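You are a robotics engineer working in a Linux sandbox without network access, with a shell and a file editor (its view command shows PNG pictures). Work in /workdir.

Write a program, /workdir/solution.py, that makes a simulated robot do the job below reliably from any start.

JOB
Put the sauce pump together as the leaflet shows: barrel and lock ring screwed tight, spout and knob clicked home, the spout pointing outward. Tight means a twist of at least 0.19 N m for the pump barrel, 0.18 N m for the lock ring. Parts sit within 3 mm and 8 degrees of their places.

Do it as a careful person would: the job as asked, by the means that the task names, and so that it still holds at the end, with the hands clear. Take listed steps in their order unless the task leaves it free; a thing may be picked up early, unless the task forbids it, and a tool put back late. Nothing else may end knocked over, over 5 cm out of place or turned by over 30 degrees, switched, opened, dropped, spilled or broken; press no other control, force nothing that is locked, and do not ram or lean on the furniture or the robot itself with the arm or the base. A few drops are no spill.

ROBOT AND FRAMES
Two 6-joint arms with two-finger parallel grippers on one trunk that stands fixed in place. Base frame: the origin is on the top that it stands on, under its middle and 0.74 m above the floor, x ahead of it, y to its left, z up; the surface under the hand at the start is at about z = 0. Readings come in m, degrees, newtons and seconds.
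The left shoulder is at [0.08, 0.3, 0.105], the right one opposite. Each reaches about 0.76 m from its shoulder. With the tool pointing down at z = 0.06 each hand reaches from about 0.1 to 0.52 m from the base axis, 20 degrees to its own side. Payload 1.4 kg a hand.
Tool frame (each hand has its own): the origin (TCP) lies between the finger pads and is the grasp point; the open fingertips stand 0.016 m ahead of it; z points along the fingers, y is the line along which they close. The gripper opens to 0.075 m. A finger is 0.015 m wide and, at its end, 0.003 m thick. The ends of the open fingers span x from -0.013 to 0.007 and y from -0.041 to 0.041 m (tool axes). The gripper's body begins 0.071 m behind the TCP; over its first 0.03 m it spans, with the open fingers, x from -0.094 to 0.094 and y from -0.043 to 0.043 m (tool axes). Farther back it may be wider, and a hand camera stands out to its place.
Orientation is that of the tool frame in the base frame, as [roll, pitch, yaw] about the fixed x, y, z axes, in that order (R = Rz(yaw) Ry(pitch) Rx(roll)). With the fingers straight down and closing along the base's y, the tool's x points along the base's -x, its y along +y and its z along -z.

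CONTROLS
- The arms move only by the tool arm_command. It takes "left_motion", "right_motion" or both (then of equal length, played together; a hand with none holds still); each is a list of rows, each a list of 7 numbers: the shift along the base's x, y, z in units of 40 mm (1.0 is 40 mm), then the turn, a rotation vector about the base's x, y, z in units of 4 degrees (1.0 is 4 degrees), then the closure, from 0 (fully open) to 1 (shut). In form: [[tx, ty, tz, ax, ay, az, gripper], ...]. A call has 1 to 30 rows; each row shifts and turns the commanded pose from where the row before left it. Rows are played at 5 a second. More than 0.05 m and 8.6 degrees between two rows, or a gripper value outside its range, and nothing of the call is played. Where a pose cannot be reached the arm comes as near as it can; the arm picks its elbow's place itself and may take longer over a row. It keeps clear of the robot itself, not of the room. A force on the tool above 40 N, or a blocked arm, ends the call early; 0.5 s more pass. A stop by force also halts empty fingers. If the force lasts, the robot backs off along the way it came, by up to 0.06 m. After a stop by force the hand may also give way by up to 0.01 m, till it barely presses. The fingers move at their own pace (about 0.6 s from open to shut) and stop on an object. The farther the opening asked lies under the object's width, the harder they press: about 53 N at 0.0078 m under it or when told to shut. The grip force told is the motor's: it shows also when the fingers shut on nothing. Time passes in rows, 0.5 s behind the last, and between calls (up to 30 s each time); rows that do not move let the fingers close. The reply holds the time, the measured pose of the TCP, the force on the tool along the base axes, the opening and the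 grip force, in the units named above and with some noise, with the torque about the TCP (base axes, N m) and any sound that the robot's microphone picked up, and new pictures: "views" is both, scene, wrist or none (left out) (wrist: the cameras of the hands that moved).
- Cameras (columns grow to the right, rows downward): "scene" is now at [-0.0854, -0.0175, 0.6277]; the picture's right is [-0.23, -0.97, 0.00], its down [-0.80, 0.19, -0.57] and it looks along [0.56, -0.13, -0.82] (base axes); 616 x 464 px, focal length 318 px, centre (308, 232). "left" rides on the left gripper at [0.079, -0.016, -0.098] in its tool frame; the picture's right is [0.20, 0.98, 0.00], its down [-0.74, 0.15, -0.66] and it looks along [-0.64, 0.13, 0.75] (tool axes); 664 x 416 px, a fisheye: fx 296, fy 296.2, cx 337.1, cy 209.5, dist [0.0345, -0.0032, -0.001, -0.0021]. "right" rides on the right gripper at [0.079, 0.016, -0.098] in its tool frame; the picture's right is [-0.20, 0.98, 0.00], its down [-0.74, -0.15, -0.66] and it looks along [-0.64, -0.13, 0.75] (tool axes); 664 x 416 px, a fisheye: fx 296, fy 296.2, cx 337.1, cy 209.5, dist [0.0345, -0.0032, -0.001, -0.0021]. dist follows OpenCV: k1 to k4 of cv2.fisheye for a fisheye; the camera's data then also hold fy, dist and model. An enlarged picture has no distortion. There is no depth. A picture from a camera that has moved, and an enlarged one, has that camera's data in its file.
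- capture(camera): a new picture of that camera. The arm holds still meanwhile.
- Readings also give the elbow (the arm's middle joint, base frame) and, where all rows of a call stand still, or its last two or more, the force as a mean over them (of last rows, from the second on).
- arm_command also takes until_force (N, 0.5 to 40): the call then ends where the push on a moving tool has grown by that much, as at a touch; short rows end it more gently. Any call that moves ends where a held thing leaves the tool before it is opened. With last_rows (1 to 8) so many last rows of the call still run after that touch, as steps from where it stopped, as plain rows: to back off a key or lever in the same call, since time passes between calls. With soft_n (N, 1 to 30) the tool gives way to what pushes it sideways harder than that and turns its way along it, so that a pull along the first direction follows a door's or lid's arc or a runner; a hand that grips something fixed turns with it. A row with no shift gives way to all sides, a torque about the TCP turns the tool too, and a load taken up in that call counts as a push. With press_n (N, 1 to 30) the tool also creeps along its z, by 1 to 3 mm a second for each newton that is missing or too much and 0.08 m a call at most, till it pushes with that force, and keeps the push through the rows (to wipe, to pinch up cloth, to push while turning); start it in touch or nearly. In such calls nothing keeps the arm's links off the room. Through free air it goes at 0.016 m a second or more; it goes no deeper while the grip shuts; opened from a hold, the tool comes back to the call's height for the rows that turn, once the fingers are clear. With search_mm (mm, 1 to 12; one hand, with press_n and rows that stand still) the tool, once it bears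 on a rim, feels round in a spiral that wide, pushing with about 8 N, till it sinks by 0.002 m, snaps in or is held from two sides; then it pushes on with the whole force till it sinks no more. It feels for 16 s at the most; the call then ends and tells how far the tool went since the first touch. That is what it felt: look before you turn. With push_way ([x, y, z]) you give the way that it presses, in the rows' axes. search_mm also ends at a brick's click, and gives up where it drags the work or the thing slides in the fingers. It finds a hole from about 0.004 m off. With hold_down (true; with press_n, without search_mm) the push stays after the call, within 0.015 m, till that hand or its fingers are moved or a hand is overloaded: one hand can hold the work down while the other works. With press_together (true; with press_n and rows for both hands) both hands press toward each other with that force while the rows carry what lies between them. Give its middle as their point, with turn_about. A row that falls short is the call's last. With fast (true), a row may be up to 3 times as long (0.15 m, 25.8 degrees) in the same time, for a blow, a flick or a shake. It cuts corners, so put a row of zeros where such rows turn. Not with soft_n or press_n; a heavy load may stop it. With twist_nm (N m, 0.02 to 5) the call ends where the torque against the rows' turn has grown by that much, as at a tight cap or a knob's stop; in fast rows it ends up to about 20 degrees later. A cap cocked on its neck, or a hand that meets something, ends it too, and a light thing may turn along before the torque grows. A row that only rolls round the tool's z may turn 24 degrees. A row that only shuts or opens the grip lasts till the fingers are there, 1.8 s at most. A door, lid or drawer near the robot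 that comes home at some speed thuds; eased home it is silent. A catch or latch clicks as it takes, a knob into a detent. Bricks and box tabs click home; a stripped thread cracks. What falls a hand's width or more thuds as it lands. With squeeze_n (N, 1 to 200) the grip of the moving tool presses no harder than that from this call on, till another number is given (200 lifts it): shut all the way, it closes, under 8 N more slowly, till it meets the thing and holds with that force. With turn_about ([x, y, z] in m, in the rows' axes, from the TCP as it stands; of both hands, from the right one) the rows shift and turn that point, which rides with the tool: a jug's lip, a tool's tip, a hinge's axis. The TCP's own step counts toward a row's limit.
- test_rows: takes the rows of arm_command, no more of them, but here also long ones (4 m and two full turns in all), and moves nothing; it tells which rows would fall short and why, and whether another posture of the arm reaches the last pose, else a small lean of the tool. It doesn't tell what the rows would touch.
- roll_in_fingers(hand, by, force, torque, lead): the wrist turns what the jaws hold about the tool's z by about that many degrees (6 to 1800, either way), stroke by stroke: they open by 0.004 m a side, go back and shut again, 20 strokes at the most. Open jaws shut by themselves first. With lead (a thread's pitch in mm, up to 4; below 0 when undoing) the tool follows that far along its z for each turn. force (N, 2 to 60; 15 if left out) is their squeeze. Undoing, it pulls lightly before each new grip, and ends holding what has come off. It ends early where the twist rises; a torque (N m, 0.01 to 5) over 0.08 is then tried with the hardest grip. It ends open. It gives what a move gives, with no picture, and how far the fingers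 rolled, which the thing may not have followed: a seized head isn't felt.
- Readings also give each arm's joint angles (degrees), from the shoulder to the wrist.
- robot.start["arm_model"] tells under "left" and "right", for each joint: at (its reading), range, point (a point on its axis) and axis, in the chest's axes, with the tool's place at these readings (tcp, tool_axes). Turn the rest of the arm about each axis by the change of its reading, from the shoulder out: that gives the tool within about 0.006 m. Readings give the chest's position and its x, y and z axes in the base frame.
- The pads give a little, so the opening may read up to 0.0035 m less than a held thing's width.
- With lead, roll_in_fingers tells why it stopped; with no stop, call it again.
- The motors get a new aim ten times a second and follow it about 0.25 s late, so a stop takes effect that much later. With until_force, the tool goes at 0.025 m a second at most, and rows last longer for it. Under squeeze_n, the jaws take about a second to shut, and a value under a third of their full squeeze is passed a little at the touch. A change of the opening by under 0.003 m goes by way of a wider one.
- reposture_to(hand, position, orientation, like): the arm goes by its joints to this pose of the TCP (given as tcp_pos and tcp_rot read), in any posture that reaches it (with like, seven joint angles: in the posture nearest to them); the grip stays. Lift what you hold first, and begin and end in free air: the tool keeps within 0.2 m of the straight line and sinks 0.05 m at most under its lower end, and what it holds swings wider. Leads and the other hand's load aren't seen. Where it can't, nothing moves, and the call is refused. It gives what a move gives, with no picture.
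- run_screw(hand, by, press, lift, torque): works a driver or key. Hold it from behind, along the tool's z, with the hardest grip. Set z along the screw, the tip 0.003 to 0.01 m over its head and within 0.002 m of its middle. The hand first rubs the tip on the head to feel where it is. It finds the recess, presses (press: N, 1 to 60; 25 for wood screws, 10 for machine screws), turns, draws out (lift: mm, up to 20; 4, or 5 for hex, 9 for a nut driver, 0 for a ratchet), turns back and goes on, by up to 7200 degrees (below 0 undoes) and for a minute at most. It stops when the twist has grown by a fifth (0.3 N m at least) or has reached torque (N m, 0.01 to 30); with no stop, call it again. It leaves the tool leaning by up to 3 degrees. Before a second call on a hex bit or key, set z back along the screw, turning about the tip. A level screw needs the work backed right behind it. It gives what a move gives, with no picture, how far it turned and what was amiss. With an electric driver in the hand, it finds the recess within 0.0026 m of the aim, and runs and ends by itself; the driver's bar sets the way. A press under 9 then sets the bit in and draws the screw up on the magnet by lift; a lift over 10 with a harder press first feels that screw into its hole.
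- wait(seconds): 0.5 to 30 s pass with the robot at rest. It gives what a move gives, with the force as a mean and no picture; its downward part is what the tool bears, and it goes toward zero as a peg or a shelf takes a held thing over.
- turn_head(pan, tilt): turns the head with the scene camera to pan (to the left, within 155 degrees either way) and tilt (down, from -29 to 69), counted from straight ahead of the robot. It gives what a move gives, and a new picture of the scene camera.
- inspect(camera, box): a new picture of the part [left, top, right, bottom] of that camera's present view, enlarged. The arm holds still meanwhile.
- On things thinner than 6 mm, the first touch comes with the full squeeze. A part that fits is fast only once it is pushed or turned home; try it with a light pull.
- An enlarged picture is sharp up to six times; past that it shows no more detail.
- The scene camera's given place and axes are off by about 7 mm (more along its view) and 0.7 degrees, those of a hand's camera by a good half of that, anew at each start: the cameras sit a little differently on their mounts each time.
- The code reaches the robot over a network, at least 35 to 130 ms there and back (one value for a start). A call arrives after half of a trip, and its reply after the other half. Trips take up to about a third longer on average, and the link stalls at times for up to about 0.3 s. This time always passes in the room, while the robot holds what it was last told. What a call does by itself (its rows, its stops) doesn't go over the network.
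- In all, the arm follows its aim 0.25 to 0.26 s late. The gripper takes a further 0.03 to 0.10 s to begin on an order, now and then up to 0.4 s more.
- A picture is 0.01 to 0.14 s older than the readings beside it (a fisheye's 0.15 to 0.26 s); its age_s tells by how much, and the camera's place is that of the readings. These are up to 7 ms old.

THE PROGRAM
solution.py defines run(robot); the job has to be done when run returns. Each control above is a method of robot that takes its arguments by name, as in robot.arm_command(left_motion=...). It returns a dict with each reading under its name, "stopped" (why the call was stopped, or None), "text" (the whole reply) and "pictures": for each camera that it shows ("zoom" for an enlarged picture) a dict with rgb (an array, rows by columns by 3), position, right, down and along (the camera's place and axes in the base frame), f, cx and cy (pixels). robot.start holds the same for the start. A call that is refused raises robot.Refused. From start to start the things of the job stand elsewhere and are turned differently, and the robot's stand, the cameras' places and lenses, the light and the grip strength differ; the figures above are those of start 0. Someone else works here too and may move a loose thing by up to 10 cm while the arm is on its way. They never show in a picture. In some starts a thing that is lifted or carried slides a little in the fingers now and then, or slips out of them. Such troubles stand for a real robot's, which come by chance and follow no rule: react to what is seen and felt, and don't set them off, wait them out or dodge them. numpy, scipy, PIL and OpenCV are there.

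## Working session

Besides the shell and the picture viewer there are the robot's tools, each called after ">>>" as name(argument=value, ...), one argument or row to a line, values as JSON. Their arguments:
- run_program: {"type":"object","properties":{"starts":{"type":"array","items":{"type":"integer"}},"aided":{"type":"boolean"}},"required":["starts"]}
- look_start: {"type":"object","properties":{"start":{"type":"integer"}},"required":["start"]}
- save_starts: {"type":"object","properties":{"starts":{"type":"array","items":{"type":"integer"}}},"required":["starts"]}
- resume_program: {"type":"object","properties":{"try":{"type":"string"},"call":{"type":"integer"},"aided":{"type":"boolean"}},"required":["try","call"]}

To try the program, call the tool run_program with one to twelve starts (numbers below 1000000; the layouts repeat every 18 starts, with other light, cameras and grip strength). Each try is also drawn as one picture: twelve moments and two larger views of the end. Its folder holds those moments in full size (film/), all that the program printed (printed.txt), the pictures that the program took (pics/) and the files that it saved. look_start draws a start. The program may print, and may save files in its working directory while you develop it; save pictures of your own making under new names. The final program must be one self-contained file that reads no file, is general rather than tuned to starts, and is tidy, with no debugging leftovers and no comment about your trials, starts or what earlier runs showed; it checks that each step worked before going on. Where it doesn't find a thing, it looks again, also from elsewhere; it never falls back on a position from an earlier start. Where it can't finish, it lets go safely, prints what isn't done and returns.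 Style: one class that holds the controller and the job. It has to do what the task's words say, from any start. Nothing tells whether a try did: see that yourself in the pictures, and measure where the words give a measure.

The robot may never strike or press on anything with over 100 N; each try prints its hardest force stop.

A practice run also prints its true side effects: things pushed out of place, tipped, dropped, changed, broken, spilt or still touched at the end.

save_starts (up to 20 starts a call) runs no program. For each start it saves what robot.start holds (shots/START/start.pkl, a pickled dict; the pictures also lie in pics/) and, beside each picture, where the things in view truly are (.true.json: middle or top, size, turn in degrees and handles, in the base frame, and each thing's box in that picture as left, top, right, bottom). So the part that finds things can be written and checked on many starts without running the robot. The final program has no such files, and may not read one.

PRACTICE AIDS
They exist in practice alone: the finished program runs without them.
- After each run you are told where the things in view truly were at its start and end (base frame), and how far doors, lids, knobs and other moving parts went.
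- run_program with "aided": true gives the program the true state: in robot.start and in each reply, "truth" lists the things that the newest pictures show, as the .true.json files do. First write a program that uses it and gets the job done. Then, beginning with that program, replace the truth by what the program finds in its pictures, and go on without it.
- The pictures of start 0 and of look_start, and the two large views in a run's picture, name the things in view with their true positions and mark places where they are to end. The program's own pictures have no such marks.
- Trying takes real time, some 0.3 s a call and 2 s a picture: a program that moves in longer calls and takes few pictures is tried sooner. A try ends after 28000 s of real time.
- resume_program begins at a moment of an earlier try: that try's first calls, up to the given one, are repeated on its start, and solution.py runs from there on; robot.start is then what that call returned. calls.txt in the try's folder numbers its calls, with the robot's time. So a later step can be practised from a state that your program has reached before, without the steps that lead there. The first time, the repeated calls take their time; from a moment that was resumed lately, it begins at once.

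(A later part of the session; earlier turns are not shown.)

View /workdir/tmp/a.png

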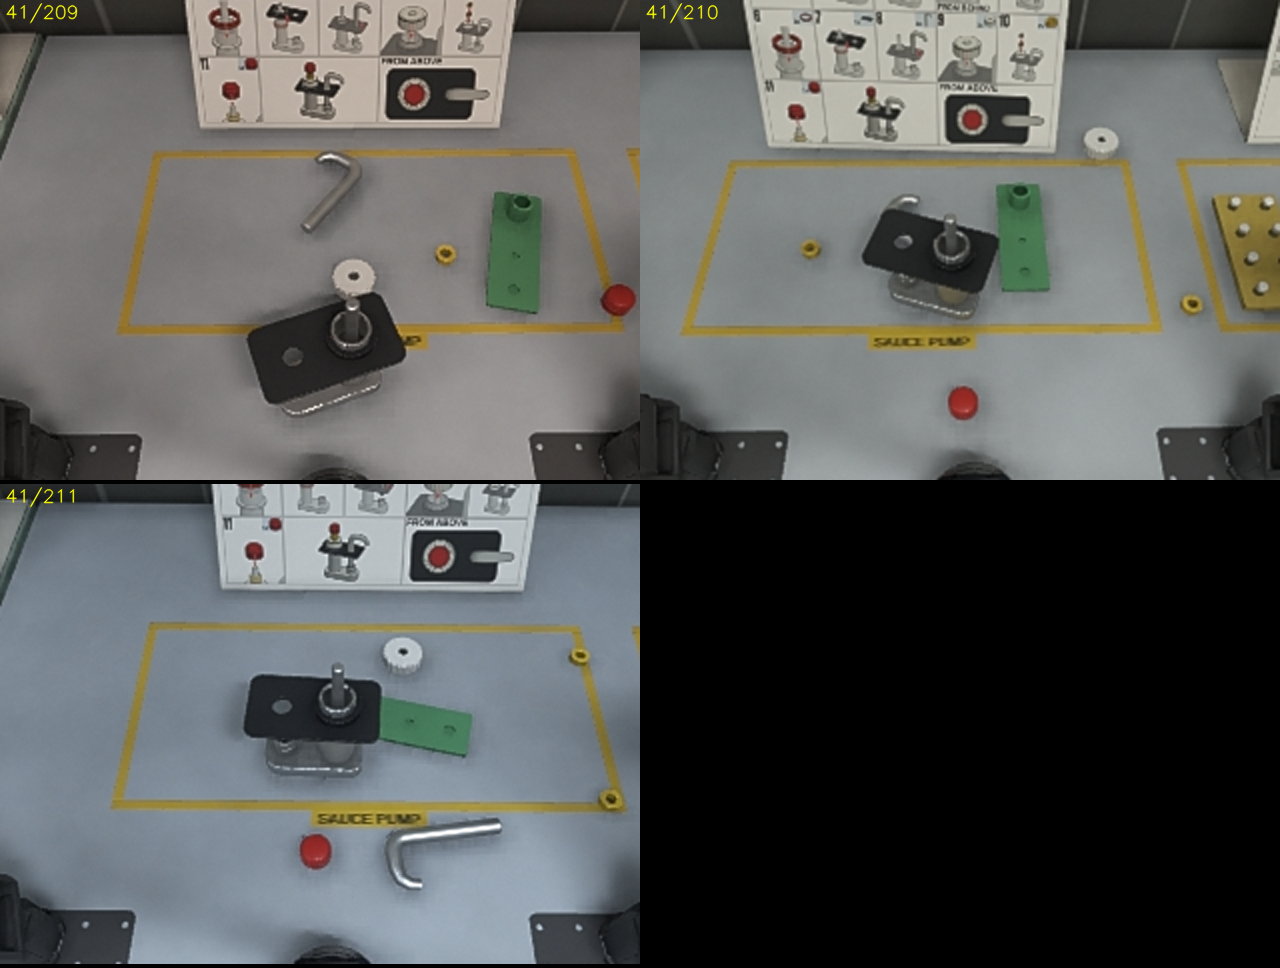

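```bash
cd /workdir && ls && wc -l src/* pump.py && cat build.sh && cat solution.py | head -50
```

```text
__pycache__
build.sh
dev
old
pics
pump.py
runs
shots
solution.py
src
start0
tmp
tools.py
   224 src/10_geometry.py
   195 src/20_calibration.py
   198 src/30_shapes.py
    31 src/35_parts.py
   307 src/40_vision.py
   284 src/50_planning.py
   391 src/60_controller.py
   180 src/70_handling.py
   163 src/80_fitting.py
   147 src/90_job.py
  2120 pump.py
  4240 total
#!/bin/sh
cd /workdir; cat src/*.py > pump.py
import sys; sys.path.insert(0,'/workdir/dev')
from rig import *
class DropRig(Rig):
    """lets some parts fall on the way, to practise getting them back"""
    WEIGHTS={'barrel':1.5,'plunger':4,'spout':4,'spring':2,'ring':1.5,'knob':1.5,'collar':1,'second collar':.7,'gasket':1.5,'lid':.7,'large ball':.7,'small ball':.7}
    COUNT=4
    def plan(s):
        s.luck=np.random.default_rng(int(np.asarray(s.robot.start['pictures']['scene']['rgb'],np.int64).sum()))
        w=np.array(list(s.WEIGHTS.values()));s.todrop=set(s.luck.choice(list(s.WEIGHTS),s.COUNT,False,w/w.sum()).tolist());s.say('PLAN DROP',s.todrop)
    def travel(s,hand,goal):
        l=s.load[hand]
        if not l or l.name not in s.todrop: return Rig.travel(s,hand,goal)
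        s.todrop.discard(l.name);k=None
        if l.name in('ring','knob','collar','second collar','gasket','spring') and s.luck.uniform()<.6:
            base,x=('lid',s.luck.uniform(35,95)) if 'lid' not in s.fitted and s.luck.uniform()<.6 else ('stand',s.luck.uniform(-140,-45))
            T=standing(*apply(s.parts[base],np.array([x,s.luck.uniform(-35,35),0])*MM)[:2],.035)
            a=[a for w,a in s.approaches(l.name,T,.02).items() if w.hand==hand and abs(w.tilt-180+lean(l.source.tool)/DEG)<3]
            if a: goal=joints_for(s.arms[hand],a[0].tool);k=999;s.say('ONTO',base)
        way=free_way(s.arms[hand],s.joints(hand),goal,s.opening[hand],s.obstacles(),l)
        path=joint_steps(hand,way,0.025);k=k or int(s.luck.uniform(0,.8)**1.5*len(path))
        s.free_level.pop(hand,None)
        if k: s.play(hand,path[:k])
        T=s.held(hand);s.say(f'DROP {l.name} from {T[:3,3]*1e3}')
        s.load[hand]=None;s.opening[hand]=min(s.width(hand)+.012,FULL_OPENING);s.play(hand,path[k:k+3],rest=1)
        if k==999: s.move(hand,shifted(s.tool(hand),UP*.03))
        s.load[hand]=l;s.opening[hand]=0;s.play(hand,[],rest=3)
        s.say('NOT DROPPED');Rig.travel(s,hand,goal)
def run(robot):
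    j=DropRig(robot);j.plan();guarded(j)
```

```bash
cd /workdir && cat src/10_geometry* src/35_parts*
```

```text
"""Puts the sauce pump together.

The program first calibrates the scene camera and both arms on the tape frame of the bench. It
finds the parts by fitting their known shapes to the edges in enlarged pictures, and it measures
every part again in the hand before it fits it. Lengths are in m, angles in radians unless named.
"""
from collections import namedtuple
from itertools import product

import cv2
import numpy as np
from scipy.ndimage import binary_closing, label, maximum, median_filter
from scipy.optimize import least_squares
from scipy.spatial import cKDTree
from scipy.spatial.transform import Rotation
from scipy.stats import siegelslopes

MM = 0.001
DEG = np.pi / 180
UP = np.array([0.0, 0.0, 1.0])


# ---------------------------------------------------------------- poses

def rot_x(a):
    return np.array([[1, 0, 0], [0, np.cos(a), -np.sin(a)], [0, np.sin(a), np.cos(a)]])


def rot_y(a):
    return np.array([[np.cos(a), 0, np.sin(a)], [0, 1, 0], [-np.sin(a), 0, np.cos(a)]])


def rot_z(a):
    return np.array([[np.cos(a), -np.sin(a), 0], [np.sin(a), np.cos(a), 0], [0, 0, 1]])


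def rotation(vector):
    return Rotation.from_rotvec(vector).as_matrix()


def rotation_vector(R):
    return Rotation.from_matrix(R).as_rotvec()


def pose(R=np.eye(3), p=(0, 0, 0)):
    T = np.eye(4)
    T[:3, :3], T[:3, 3] = R, p
    return T


def inverse(T):
    return pose(T[:3, :3].T, -T[:3, :3].T @ T[:3, 3])


def apply(T, points):
    return np.asarray(points) @ T[:3, :3].T + T[:3, 3]


def nudge(x):
    """The pose of a shift x[:3] and a rotation vector x[3:]."""
    return pose(rotation(x[3:6]), x[:3])


def shifted(T, shift):
    return pose(T[:3, :3], T[:3, 3] + shift)


def standing(x, y, z=0.0, yaw=0.0):
    return pose(rot_z(yaw), (x, y, z))


def heading(T):
    return np.arctan2(T[1, 0], T[0, 0])


def lean(T):
    return np.arccos(np.clip(T[2, 2], -1, 1))


def has_fallen(T):
    return lean(T) > 60 * DEG


def footing(T):
    """The level frame of a part that rests at T; the axis of a fallen part lies along its x."""
    return standing(*T[:3, 3], np.arctan2(T[1, 2], T[0, 2]) if has_fallen(T) else heading(T))


def wrapped(angle):
    return (angle + np.pi) % (2 * np.pi) - np.pi


def norm(v):
    return np.linalg.norm(v, axis=-1)


def unit(v):
    return v / (norm(v)[..., None] + 1e-12)


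def tool_axes(yaw, tilt=0.0):
    """Fingers down, the camera looking toward yaw, the fingers leaning that way by tilt."""
    return rot_z(yaw) @ rot_y(-tilt) @ np.diag([-1.0, 1.0, -1.0])


# ---------------------------------------------------------------- arms

SIDE, OTHER = {"left": 1, "right": -1}, {"left": "right", "right": "left"}
UPPER_ARM, FOREARM, WRIST_LINK = 0.264, np.array([-0.06, 0.0, 0.245]), 0.074
WRIST = np.array([-0.044, 0.0, -0.1663])
JOINT_LOW = np.array([-140, -85, 22, -88, -88, -118]) * DEG
JOINT_HIGH = np.array([140, 115, 165, 88, 88, 118]) * DEG
FULL_OPENING = 0.075


def shoulder(hand):
    return np.array([0.06, 0.3 * SIDE[hand], 0.105])


def link_frames(hand, q):
    """The frames of the six joints and of the tool."""
    steps = ((rot_z(q[0]), shoulder(hand)), (rot_y(q[1]), (0.02, 0, 0)), (rot_y(q[2]), (0, 0, UPPER_ARM)),
             (rot_y(q[3]), FOREARM), (rot_x(q[4]), (0, 0, WRIST_LINK)), (rot_z(q[5]), (0, 0, 0)),
             (np.eye(3), -WRIST))
    frames = [np.eye(4)]
    for R, p in steps:
        frames.append(frames[-1] @ pose(R, p))
    return frames[1:]


def joint_angles(hand, T):
    """The elbow-up joint angles for a tool pose; a pose out of range gives a stretched arm."""
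    wrist = apply(T, WRIST) - shoulder(hand)
    swing = np.arctan2(wrist[1], wrist[0])
    R = rot_z(-swing) @ T[:3, :3]
    bend = -np.arcsin(np.clip(R[1, 2], -1, 1))
    pitch = np.arctan2(R[0, 2], R[2, 2]) % (2 * np.pi)
    roll = heading(rot_x(-bend) @ rot_y(-pitch) @ R)
    out = np.hypot(wrist[0], wrist[1]) - 0.02 - WRIST_LINK * np.sin(pitch)
    up = wrist[2] - WRIST_LINK * np.cos(pitch)
    fore = norm(FOREARM)
    fold = np.arccos(np.clip((out ** 2 + up ** 2 - UPPER_ARM ** 2 - fore ** 2) / (2 * UPPER_ARM * fore), -1, 1))
    lift = np.arctan2(out, up) - np.arctan2(fore * np.sin(fold), UPPER_ARM + fore * np.cos(fold))
    elbow = fold + np.arctan2(-FOREARM[0], FOREARM[2])
    return np.array([swing, lift, elbow, pitch - lift - elbow, bend, roll])


def gravity_load(hand, q):
    """Roughly the torque of the arm's own weight on each joint."""
    frames = link_frames(hand, q)
    at = [F[:3, 3] for F in frames]
    masses = ((1, (at[1] + at[2]) / 2, 1.2), (2, (at[2] + at[3]) / 2, 1.0), (3, at[4], 0.45),
              (5, apply(frames[5], (0.01, 0, 0.07)), 1.0))
    load = np.zeros(6)
    for joint, axis in enumerate((2, 1, 1, 1, 0, 2)):
        arm = sum(mass * (centre - at[joint]) for link, centre, mass in masses if link >= joint)
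        load[joint] = 9.8 * (arm[0] * frames[joint][1, axis] - arm[1] * frames[joint][0, axis])
    return load


def nominal_mount(hand):
    """The hand camera's pose in the tool frame, as drawn."""
    s = SIDE[hand]
    axes = np.array([[0.203 * s, 0.979, 0.0], [-0.737, 0.153 * s, -0.658], [-0.644, 0.133 * s, 0.753]]).T
    return pose(Rotation.from_matrix(axes).as_matrix(), (0.0787, -0.0163 * s, -0.0976))


# ---------------------------------------------------------------- pictures

def project(picture, points, camera=None):
    """Pixel places of points; the pixel in row 0, column 0 spans from 0 to 1."""
    camera = picture["pose"] if camera is None else camera
    c = (np.asarray(points) - camera[:3, 3]) @ camera[:3, :3]
    if "dist" in picture:
        off = np.hypot(c[..., 0], c[..., 1]) + 1e-12
        angle = np.arctan2(off, c[..., 2])
        scale = angle * np.polyval([*picture["dist"][::-1], 1], angle ** 2) / off
    else:
        scale = 1 / np.maximum(c[..., 2], 1e-6)
    focal = (picture["f"], picture.get("fy", picture["f"]))
    return c[..., :2] * scale[..., None] * focal + (picture["cx"], picture["cy"])


def sight_lines(picture, pixels):
    """Unit rays through pixels, in the camera's frame."""
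    xy = (np.asarray(pixels, float) - (picture["cx"], picture["cy"])) / (picture["f"], picture.get("fy", picture["f"]))
    if "dist" not in picture:
        return unit(np.concatenate([xy, np.ones_like(xy[..., :1])], -1))
    off = angle = norm(xy)[..., None] + 1e-12
    for _ in range(8):
        angle = off / np.polyval([*picture["dist"][::-1], 1], angle ** 2)
    return np.concatenate([xy / off * np.sin(angle), np.cos(angle)], -1)


def on_plane(picture, pixels, z=0.0):
    camera = picture["pose"]
    rays = sight_lines(picture, pixels) @ camera[:3, :3].T
    return camera[:3, 3] + rays * ((z - camera[2, 3]) / rays[..., 2:])


def sample(image, pixels):
    """A float image's values at pixel places of any shape; NaN outside it."""
    flat = np.clip(pixels.reshape(-1, 2) - 0.5, -10, 5000).astype(np.float32)
    block = np.vstack([flat, np.zeros((1000 - len(flat) % 1000, 2), np.float32)]).reshape(-1, 1000, 2)
    values = cv2.remap(image, block, None, cv2.INTER_LINEAR, borderValue=(np.nan,) * 4)
    return values.reshape(-1, *image.shape[2:])[:len(flat)].reshape(pixels.shape[:-1] + image.shape[2:])


def blurred(image, sigma):
    return cv2.GaussianBlur(image, (0, 0), sigma)


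def yellowness(rgb):
    return (np.minimum(rgb[..., 0], 1.25 * rgb[..., 1]) - rgb[..., 2]) / (rgb.mean(-1) + 15)


def off_line(camera, points, tangents, rays):
    """The angle by which each ray of the camera misses its line."""
    across = unit(np.cross(points - camera[:3, 3], tangents))
    return (across * (rays @ camera[:3, :3].T)).sum(-1)


def robust_fit(residuals, start, scale=0.4):
    return least_squares(residuals, start, loss="soft_l1", f_scale=scale, x_scale=1e-3, max_nfev=25, ftol=1e-5)


# Each part stands on z = 0 with its main axis through the origin. The sizes are those of the edges
# that show in pictures.
COLLAR = Shape("yellow", [block(12, 0.4, 10, "tbs", 0.4)], [block(6.35, 0.3, 10, "tb", -0.8)])
SHAPES = {
    "foot": Shape("steel", [block(19.9, 2.6, 18.2, "tb", 0.85, 26, (35.9, 7.95)), block(15, 17, 29.9, "ts", 0.4),
                            block(13, 17, 43.7, "ts", 0.35, 58)],
                  [block(10.35, 18, 29.9, "t", -1.1), block(9.35, 18, 43.7, "t", -1.5, 58)]),
    "large ball": Shape("steel", pipe=pipe((0, 9.5, 9.5))),
    "small ball": Shape("steel", pipe=pipe((0, 6.5, 6.5))),
    "barrel": Shape("steel", [block(19.8, 0.2, 64, "bs"), block(24.9, 64, 67.9, "t", 0.4), block(18.5, 67, 99.8, "ts", 0.5)],
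                    [block(15.3, 0, 99.8, "t", -1.2)]),
    "spring": Shape("wire", [block(14, 0, 35.5, "tbs")], wire=coil(13.15, 0.7, (-0.9, 0, 4.22, 5.1), (0.9, 2.45, 33.7, 35.3))),
    "plunger": Shape("white", [block(14.9, 1.5, 13.1, "tb"), block(14.9, 5.3, 8.8, "tb"), block(6, 12, 98.7, "ts", 1.15)]),
    "gasket": Shape("red", [block(25.85, 0.2, 7.85, "tbs", 0.35)], [block(18.9, 0.6, 7.85, "tb", -0.75)]),
    "lid": Shape("black", [block(12, 0, 2.9, "tb", 0, 25, (58, 28)), block(25.1, 2, 13.2, "t")],
                 [block(18.95, 0, 13.2, "tb"), block(9.7, 0, 2.9, "tb", 0, 58)]),
    "ring": Shape("white", [block(24.6, 2.2, 16, "bs"), block(23.4, 0, 18.9, "t", 0.4), block(19.35, 15, 18.9, "t")],
                  [block(6.5, 14.8, 18.9, "tb"), block(18.8, 0, 13.8)]),
    "collar": COLLAR,
    "second collar": COLLAR,
    "knob": Shape("red", [block(16.8, 0.8, 5, "b"), block(16.85, 5, 11.6, "ts"), block(14.35, 11, 21.8, "t")]),
    "stand": Shape("green", [block(14, 5, 32.8, "ts"), block(6, 0, 5.8, "tb", 0, -52, (79, 24))],
                   [block(10.6, 5, 32.8, "t"), block(7, 4, 5.8, "t", 0, -112), block(4.9, 4, 5.8, "t", 0, -64)]),
    "spout": Shape("steel", [block(9, 0, 105, "bs")], pipe=pipe((0, 105, 9), (2.5, 114, 9), (13.8, 119.5, 9), (32.6, 119.4, 8.5),
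                                                                (45.4, 116.8, 7.2), (52.3, 111.1, 6.7), (54.8, 102, 6.2))),
}
POST = Shape("black", [block(54, 0, 25), block(36, 25, 110), block(26, 110, 560)])
ARM_BASE = Shape("black", [block(5, 0, 6, half=(32, 96)), block(50, 0, 140)])
FIXTURES = [(POST, np.eye(4))] + [(ARM_BASE, standing(*shoulder(hand)[:2])) for hand in SIDE]
```

```bash
cd /workdir && cat src/20_calibration.py src/30_shapes.py
```

```text
# ---------------------------------------------------------------- landmarks and calibration

TAPE_SIZE, TAPE_WIDTH = np.array([0.268, 0.568]), 0.012
PLATE_HOLES = np.array([[x, s * y, 0.0] for s in (1, -1) for y in (0.21, 0.25) for x in (0.04, 0.08)])


def tape_line(frame):
    """Points and tangents on the middle of the tape frame (x, y, yaw, depth, width)."""
    points, tangents = [], []
    for along, count in ((0, 20), (1, 40)):
        for side in (-1, 1):
            p = np.zeros((count, 3))
            p[:, along] = np.linspace(-1, 1, count) * (frame[3 + along] / 2 - 0.015)
            p[:, 1 - along] = side * frame[4 - along] / 2
            points.append(p)
            tangents.append(np.tile(np.eye(3)[along], (count, 1)))
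    place = standing(frame[0], frame[1], 0, frame[2])
    return apply(place, np.vstack(points)), np.vstack(tangents) @ place[:3, :3].T


def yellow_map(picture, sigma):
    return blurred(np.clip(yellowness(picture["rgb"]) - 0.15, 0, 0.5), sigma)


def guess_tape(picture):
    """The tape frame, to a centimetre, from a whole scene picture."""
    yellow = yellow_map(picture, 1.5)
    shifts = np.array(list(product(np.arange(0.2, 0.5, 0.008), np.arange(-0.3, 0.3, 0.008), [0.0])))
    best = []
    for yaw in np.arange(-12, 13, 2) * DEG:
        points = tape_line([0, 0, yaw, *TAPE_SIZE])[0][::2]
        score = np.nansum(sample(yellow, project(picture, shifts[:, None] + points)), 1)
        best.append((score.max(), *shifts[score.argmax(), :2], yaw))
    return np.array([*max(best)[1:], *TAPE_SIZE])


def see_tape(picture, camera, frame, reach):
    """Indices into tape_line where the tape is plainly seen, and the rays to its middle there."""
    points, tangents = tape_line(frame)
    across, step = np.cross(tangents, UP), 0.4 * MM
    offsets = np.arange(-TAPE_WIDTH / 2 - reach, TAPE_WIDTH / 2 + reach, step)
    strips = sample(picture["rgb"], project(picture, points[:, None] + offsets[:, None] * across[:, None], camera))
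    found, middles = [], []
    for i in np.nonzero(np.isfinite(strips).all((1, 2)))[0]:
        yellow, grey = yellowness(strips[i]), strips[i].mean(-1)
        low, high = np.percentile(yellow, (15, 85))
        level = (low + high) / 2
        flanks = np.nonzero(np.diff(yellow > level))[0]
        if high - low < 0.4 or grey.min() < 0.55 * np.median(grey) or len(flanks) != 2 or yellow[0] > level:
            continue
        edges = offsets[flanks] + step * (level - yellow[flanks]) / (yellow[flanks + 1] - yellow[flanks])
        if abs(edges[1] - edges[0] - TAPE_WIDTH) < 3 * MM:
            found.append(i)
            middles.append(points[i] + edges.mean() * across[i])
    return np.array(found, int), unit(apply(inverse(camera), np.reshape(middles, (-1, 3))))


def see_plate_holes(tiles):
    """Rays to the holes in the arms' base plates, as (index into PLATE_HOLES, ray)."""
    found = []
    for tile in tiles:
        grey = tile["rgb"].mean(-1)
        bright = (grey > 1.45 * cv2.medianBlur(grey.astype(np.uint8), 31)).astype(np.uint8)
        _, _, stats, centres = cv2.connectedComponentsWithStats(bright)
        for (_, _, width, height, area), centre in zip(stats[1:], centres[1:] + 0.5):
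            spot = on_plane(tile, centre)
            size = 0.0056 * tile["f"] / ((spot - tile["pose"][:3, 3]) @ tile["pose"][:3, 2])
            round_hole = 0.7 < min(width, height) / size and max(width, height) / size < 1.5 and area > 0.5 * size ** 2
            if round_hole and norm(PLATE_HOLES - spot).min() < 0.04:
                found.append((spot, sight_lines(tile, centre)))
    matches = []
    for first in (0, 4) if found else ():
        misses = np.array([spot for spot, _ in found])[:, None] - PLATE_HOLES[first:first + 4]
        shift = max(misses.reshape(-1, 3), key=lambda s: (norm(misses - s) < 0.005).any(0).sum() - 60 * norm(s))
        fits = norm(misses - shift) < 0.005
        if fits.any(0).sum() >= 3:
            matches += [(first + hole, found[k][1]) for k, hole in zip(*np.nonzero(fits))]
    return matches


def calibrate_scene(whole, tiles):
    """The true pose of the scene camera and the tape frame, or None if the landmarks are missing."""
    holes = see_plate_holes(tiles)
    if len({hole for hole, _ in holes}) < 5:
        return None
    spots, hole_rays = PLATE_HOLES[[hole for hole, _ in holes]], np.array([ray for _, ray in holes])
    camera, frame = whole["pose"], guess_tape(whole)
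    x, seen, rays = np.r_[np.zeros(6), frame], [], []

    def residuals(x, with_holes):
        trial = camera @ nudge(x)
        points, tangents = tape_line(x[6:])
        hole_misses = np.cross(unit(apply(inverse(trial), spots)), hole_rays).ravel()
        return np.r_[1200 * off_line(trial, points[seen], tangents[seen], rays), 2400 * with_holes * hole_misses,
                     x[:3] / 0.02, x[3:6] / 0.04, (x[9:] - TAPE_SIZE) / 0.002]

    for reach, with_holes in ((0.016, 0), (0.012, 1), (0.008, 1)):
        views = [see_tape(tile, camera @ nudge(x), x[6:], reach) for tile in tiles]
        seen, rays = (np.concatenate(column) for column in zip(*views))
        if len(seen) < 30:
            return None
        x = robust_fit(lambda x: residuals(x, with_holes), x).x
    return camera @ nudge(x), x[6:]


# An arm's errors: its base (6), joint zeros (6), sag under load (6) and the camera's mount (6).
ERROR_SPREAD = np.repeat([0.012, 0.02, 0.04, 0.006, 0.004, 0.01], [3, 3, 6, 6, 3, 3])
Sighting = namedtuple("Sighting", "joints load points tangents rays")


def camera_pose(hand, errors, joints, load):
    """Where the hand camera truly is at these joint readings."""
    tool = link_frames(hand, joints + errors[6:12] + errors[12:18] * load)[-1]
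    return nudge(errors[:6]) @ tool @ nominal_mount(hand) @ nudge(errors[18:])


def aim_at_tape(picture, camera, frame, doubt):
    """The camera pose, turned by about doubt at most, from which the tape is seen as in the picture."""
    points, tangents = tape_line(frame)
    pivot = np.array([0.0, 0.0, 0.12])
    turns = np.array(list(product(np.linspace(-2, 2, 13) * doubt, repeat=3)))
    seen = np.einsum("kji,nj->kni", rotation(turns), apply(inverse(camera), points) - pivot) + pivot
    score = np.nansum(sample(yellow_map(picture, 3), project(picture, seen, np.eye(4))), 1)
    turn = turns[np.argmax(score - 0.5 * (norm(turns) / doubt) ** 2)]
    x = np.r_[pivot - rotation(turn) @ pivot, turn]
    for reach in (0.014, 0.014, 0.008):
        found, rays = see_tape(picture, camera @ nudge(x), frame, reach)
        if len(found) < 12:
            return None
        x = robust_fit(lambda x: np.r_[300 * off_line(camera @ nudge(x), points[found], tangents[found], rays),
                                       x[:3] / 0.02, x[3:] / 0.2], x).x
    return camera @ nudge(x)


def sight_tape(hand, picture, errors, frame, search=0.0):
    """What a hand picture shows of the tape, which is looked for up to the angle search from its expected place."""
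    load = gravity_load(hand, picture["joints"])
    camera = camera_pose(hand, errors, picture["joints"], load)
    camera = aim_at_tape(picture, camera, frame, search) if search else camera
    if camera is None:
        return None
    found, rays = see_tape(picture, camera, frame, 0.007)
    points, tangents = tape_line(frame)
    return Sighting(picture["joints"], load, points[found], tangents[found], rays)


def fit_arm(hand, sightings, errors):
    """The arm's errors that explain the sightings, and how many pixels are left unexplained."""
    def residuals(x):
        misses = [300 * off_line(camera_pose(hand, x, s.joints, s.load), s.points, s.tangents, s.rays) for s in sightings]
        return np.concatenate(misses + [0.6 * x / ERROR_SPREAD])

    fit = robust_fit(residuals, errors, 0.5)
    return fit.x, np.median(np.abs(fit.fun))


def calibrate_arm(hand, pictures, frame):
    """The arm's errors from hand pictures of the tape frame, or None if these do not agree."""
    errors, sightings = np.zeros(24), []
    for picture in pictures:
        sighting = sight_tape(hand, picture, errors, frame, (4 if len(sightings) < 4 else 1.5) * DEG)
        if sighting is not None:
            sightings.append(sighting)
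            errors = fit_arm(hand, sightings, errors)[0] if len(sightings) in (4, 8) else errors
    if len(sightings) < 6:
        return None
    errors = fit_arm(hand, sightings, errors)[0]
    sightings = [sight_tape(hand, picture, errors, frame) for picture in pictures]
    errors, left = fit_arm(hand, sightings, errors)
    return errors if left < 0.5 and sum(len(s.rays) > 15 for s in sightings) >= 6 else None


# The outline of a fingertip as the hand camera sees it, in mm from the middle of its inner face.
FINGER_OUTLINE = np.array([(-32.2, 0.9, -17.2), (-16.3, 0.3, 2.8), (-4.2, -0.1, 14), (6, -0.1, 14), (6, 2.8, 14),
                           (6, 7.6, -12.7), (6, 13.7, -27.2)]) * MM


def calibrate_mount(hand, errors, pictures):
    """The hand camera's pose in the frame of the fingers, from pictures taken with the jaws open."""
    steady = np.percentile([picture["rgb"] for picture in pictures], 85, axis=0).astype(np.float32)
    picture = dict(pictures[0], rgb=steady, pose=nominal_mount(hand) @ nudge(errors[18:]))
    along = np.linspace(0.15, 0.85, 8)[:, None, None]
    points = (FINGER_OUTLINE[:-1] + along * np.diff(FINGER_OUTLINE, axis=0)).reshape(-1, 3) + (0, FULL_OPENING / 2, 0)
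    tangents = np.tile(unit(np.diff(FINGER_OUTLINE, axis=0)), (len(along), 1))
    points, tangents = (np.vstack([v, v * (1, -1, 1)]) for v in (points, tangents))
    field = blurred(edge_field(np.minimum(steady, np.median(steady) * 0.7), 1.2), 1)
    shifts = np.array(list(product(np.arange(-4, 5), np.arange(-4, 5), np.arange(-16, 17)))) * MM
    scores = agreement(field, project(picture, points - shifts[:, None]), edge_normals(picture, points, tangents)[1])
    camera, shift = picture["pose"], shifts[scores.mean(1).argmax()]
    for reach in (1.2 * MM, 0.8 * MM):
        rays, weights = nearest_edges(dict(picture, pose=shifted(camera, shift)), points, tangents, reach)
        shift = robust_fit(lambda s: 300 * weights * off_line(shifted(camera, s), points, tangents, rays), shift).x
    return shifted(camera, shift)


# ---------------------------------------------------------------- shapes

Block = namedtuple("Block", "radius low high edges bevel x half")
Shape = namedtuple("Shape", "colour blocks bores pipe wire", defaults=((), (), None, None))


def block(radius, low, high, edges="", bevel=0, x=0, half=(0, 0)):
    """An upright cylinder, or a plate with round corners, in mm. Its edges that show in pictures are named
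    by letters: t for top, b for bottom, s for sides. It narrows by bevel at the top, or widens if that is below 0."""
    return Block(radius * MM, low * MM, high * MM, edges, bevel * MM, x * MM, np.array(half) * MM)


def pipe(*knots):
    """A bent rod in the x-z plane through knots (x, z, radius) in mm, as a chain of balls."""
    knots = np.array(knots) * MM
    run = np.r_[0, np.cumsum(norm(np.diff(knots[:, :2], axis=0)))]
    x, z, radius = (np.interp(np.linspace(0, run[-1], int(run[-1] / 0.003) + 1), run, k) for k in knots.T)
    return np.c_[x, 0 * x, z, radius]


def coil(radius, wire, turns, heights):
    """A spring whose wire passes these heights after these turns, in mm, as a chain of balls."""
    along = np.arange(turns[0], turns[-1], 1 / 32)
    return MM * np.c_[radius * np.cos(2 * np.pi * along), radius * np.sin(2 * np.pi * along),
                      np.interp(along, turns, heights), np.full(len(along), wire)]


def block_distance(b, points):
    out_x, out_y = np.abs(points[..., 0] - b.x) - b.half[0], np.abs(points[..., 1]) - b.half[1]
    narrowing = np.sign(b.bevel) * np.clip(points[..., 2] - b.high + abs(b.bevel), 0, abs(b.bevel))
    side = np.hypot(np.maximum(out_x, 0), np.maximum(out_y, 0)) - b.radius + narrowing
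    end = np.maximum(b.low - points[..., 2], points[..., 2] - b.high)
    return np.hypot(np.maximum(side, 0), np.maximum(end, 0)) + np.minimum(np.maximum(side, end), 0)


def distance(shape, points):
    """How far points, given in the shape's frame, lie outside it; below 0 inside."""
    d = np.full(points.shape[:-1], 1.0)
    for b in shape.blocks:
        d = np.minimum(d, block_distance(b, points))
    for b in shape.bores:
        wider = b._replace(low=b.low - MM, high=b.high + MM, bevel=b.bevel - MM * (b.bevel < 0))
        d = np.maximum(d, -block_distance(wider, points))
    if shape.pipe is not None:
        squares = (points ** 2).sum(-1)[..., None] - 2 * points @ shape.pipe[:, :3].T + (shape.pipe[:, :3] ** 2).sum(1)
        d = np.minimum(d, (np.sqrt(np.abs(squares)) - shape.pipe[:, 3]).min(-1))
    return d


def rim(b, z, spacing):
    """Points and tangents round a block at height z."""
    count = 4 * max(5, int(np.pi * b.radius / 2 / spacing)) if not b.half.any() else 4 * max(1, int(b.radius / spacing))
    angles = (np.arange(count) + 0.5) * 2 * np.pi / count
    out = np.c_[np.cos(angles), np.sin(angles)]
    points, normals = [np.sign(out) * b.half + b.radius * out], [out]
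    for axis, side in product((0, 1), (-1, 1)):
        run = np.arange(spacing / 2 - b.half[1 - axis], b.half[1 - axis], spacing)[:, None]
        normals.append(np.tile(side * np.eye(2)[axis], (len(run), 1)))
        points.append(normals[-1] * (b.half + b.radius) + run * np.eye(2)[1 - axis])
    points, normals = np.vstack(points) + (b.x, 0), np.vstack(normals)
    return np.c_[points, np.full(len(points), z)], np.c_[-normals[:, 1], normals[:, 0], np.zeros(len(points))]


def flanks(b, eye, spacing):
    """The upright lines along which a block's side turns away from the eye."""
    heights = np.arange(b.low + spacing / 2, b.high, spacing)
    for corner, side in product(product((-1, 1), repeat=2), (-1, 1)):
        centre = b.half * corner + (b.x, 0)
        to_eye = eye[:2] - centre
        angle = np.arctan2(to_eye[1], to_eye[0]) + side * np.arccos(b.radius / max(norm(to_eye), b.radius))
        out = np.array([np.cos(angle), np.sin(angle)])
        if (out * corner > 0).all():
            yield np.c_[np.tile(centre + b.radius * out, (len(heights), 1)), heights], np.tile(UP, (len(heights), 1))


def pipe_outline(chain, eye):
    centres, radii = chain[:, :3], chain[:, 3:]
    if len(chain) == 1:
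        view = unit(eye - centres[0])
        across = unit(np.cross(view, (0.3, 1, 0)))
        out = rotation(np.linspace(0, 2 * np.pi, 40, endpoint=False)[:, None] * view) @ across
        return [(centres + radii * out, np.cross(view, out))]
    along = unit(np.gradient(centres, axis=0))
    return [(centres + side * radii * unit(np.cross(along, eye - centres)), along) for side in (-1, 1)]


def sight_steps(points, eye, reach=150):
    """Points on the lines from points toward the eye, up to reach in mm."""
    return points[:, None] + unit(eye - points)[:, None] * np.r_[1:30:1.5, 30:reach:3][:, None] * MM


def outline(shape, eye, spacing=0.0025):
    """Points and tangents of the shape's edges that are seen from eye, all in the shape's frame."""
    if shape.wire is not None:
        return tuple(np.vstack(column) for column in zip(*pipe_outline(shape.wire, eye)))
    lines = [] if shape.pipe is None else pipe_outline(shape.pipe, eye)
    for b in (*shape.blocks, *shape.bores):
        rims = {("b", b.radius, b.low), ("t", b.radius, b.high - abs(b.bevel)), ("t", b.radius - b.bevel, b.high)}
        lines += [rim(b._replace(radius=radius), z, spacing) for letter, radius, z in sorted(rims) if letter in b.edges]
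        lines += flanks(b, eye, spacing) if "s" in b.edges else []
    points, tangents = (np.vstack(column) for column in zip(*lines))
    seen = (distance(shape, sight_steps(points, eye)).min(1) > -0.2 * MM) & (np.abs(distance(shape, points)) < 0.5 * MM)
    return points[seen], tangents[seen]


def joint_outline(solids, eye, spacing=0.0025):
    """As outline, for several (shape, pose) that hide each other."""
    lines = []
    for k, (shape, T) in enumerate(solids):
        points, tangents = outline(shape, apply(inverse(T), eye), spacing)
        points, tangents = apply(T, points), tangents @ T[:3, :3].T
        seen = distance_to(solids[:k] + solids[k + 1:], sight_steps(points, eye)).min(1) > 0.1 * MM
        lines.append((points[seen], tangents[seen]))
    return tuple(np.vstack(column) for column in zip(*lines))


def surface(shape, spacing=0.006):
    """Points all over the shape."""
    points = []
    for b in shape.blocks:
        points += [rim(b, z, spacing)[0] for z in np.linspace(b.low, b.high, int((b.high - b.low) / spacing) + 2)]
        for inset in np.arange(spacing, b.radius + b.half[1], spacing):
            inner = b._replace(radius=max(b.radius - inset, 0), half=b.half - max(inset - b.radius, 0))
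            points.append(rim(inner, b.high, 1.5 * spacing)[0])
    if shape.pipe is not None:
        ways = unit(np.array([way for way in product((-1, 0, 1), repeat=3) if any(way)], float))
        points.append((shape.pipe[::2, None, :3] + shape.pipe[::2, None, 3:] * ways).reshape(-1, 3))
    points = np.vstack(points)
    points = points[distance(shape, points) < 0.5 * MM]
    return points[np.unique(np.round(points / (0.6 * spacing)), axis=0, return_index=True)[1]]


def extent(shape):
    """The radius round the origin within which the shape lies."""
    reaches = [np.hypot(abs(b.x) + norm(b.half) + b.radius, b.high) for b in shape.blocks]
    return max(reaches + ([] if shape.pipe is None else list(norm(shape.pipe[:, :3]) + shape.pipe[:, 3])))


def distance_to(solids, points):
    """How far points lie from the nearest of the solids, each a (shape, pose); at least 0.02 if far."""
    d = np.full(points.shape[:-1], 0.02)
    for shape, T in solids:
        near = norm(points - T[:3, 3]) < extent(shape) + 0.02
        if near.any():
            d[near] = np.minimum(d[near], distance(shape, apply(inverse(T), points[near])))
    return d


def floor_distance(solids, points):
    """How far points lie outside the patches that the solids take up at their height or above."""
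    d = np.full(points.shape[:-1], 1.0)
    for shape, T in solids:
        local = apply(inverse(T), points)
        if shape.blocks and not has_fallen(T):
            for b in (b for b in shape.blocks if b.low < 0.01):
                d = np.minimum(d, block_distance(b._replace(low=-1, high=1), local) + (local[..., 2] > b.high - MM))
        else:
            d = np.minimum(d, distance(shape._replace(bores=()), local + 0.008 * T[2, :3]))
    return d


def on_plates(solids, spots):
    """The spots on and next to the flat plates of the solids, raised to their tops."""
    plates = [(b, T) for shape, T in solids for b in shape.blocks if b.half.any()]
    return np.vstack([spots[:0]] + [spots[block_distance(b._replace(low=-1), apply(inverse(T), spots)) < 0.02] + UP * (T[2, 3] + b.high)
                                    for b, T in plates])


def rod_distance(points, a, b, radius):
    along = np.clip((points - a) @ (b - a) / ((b - a) @ (b - a)), 0, 1)
    return norm(points - a - along[..., None] * (b - a)) - radius


def outside(*gaps):
    """The distance from a box-like solid, given the gaps to it along its three axes."""
    return np.sqrt(sum(np.maximum(gap, 0) ** 2 for gap in gaps)) + np.minimum(np.maximum.reduce(gaps), 0)


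FINGER_TIP = 0.0165


def finger_distance(points, opening):
    """How far points in the tool frame lie from the fingers, which are flat blades that widen upward."""
    x, y, z = points[..., 0] / MM, (np.abs(points[..., 1]) - opening / 2) / MM, points[..., 2] / MM
    rear, thick = np.interp(z, (-58, -45, -17, 14), (-92, -62, -33, -4.5)), np.interp(z, (-58, -27, -13, 14), (37, 14, 7.6, 3))
    return MM * outside(np.maximum(x - 6.5, 0.7 * (rear - x)), np.maximum(-y, 0.95 * (y - thick)),
                        np.maximum(z - FINGER_TIP / MM, -70 - z))


def body_distance(hand, points):
    """How far points in the tool frame lie from the gripper's rail, motor and camera."""
    rail = outside(*np.moveaxis(np.abs(points - (-0.043, 0, -0.08)) - (0.051, 0.05, 0.02), -1, 0))
    motor = rod_distance(points, np.array([-0.044, 0, -0.1]), WRIST, 0.036)
    camera = np.array([0.084, -0.016 * SIDE[hand], -0.104])
    return np.minimum.reduce([rail, motor, norm(points - camera) - 0.026,
                              rod_distance(points, camera, np.array([0.0, 0.0, -0.125]), 0.016)])
```

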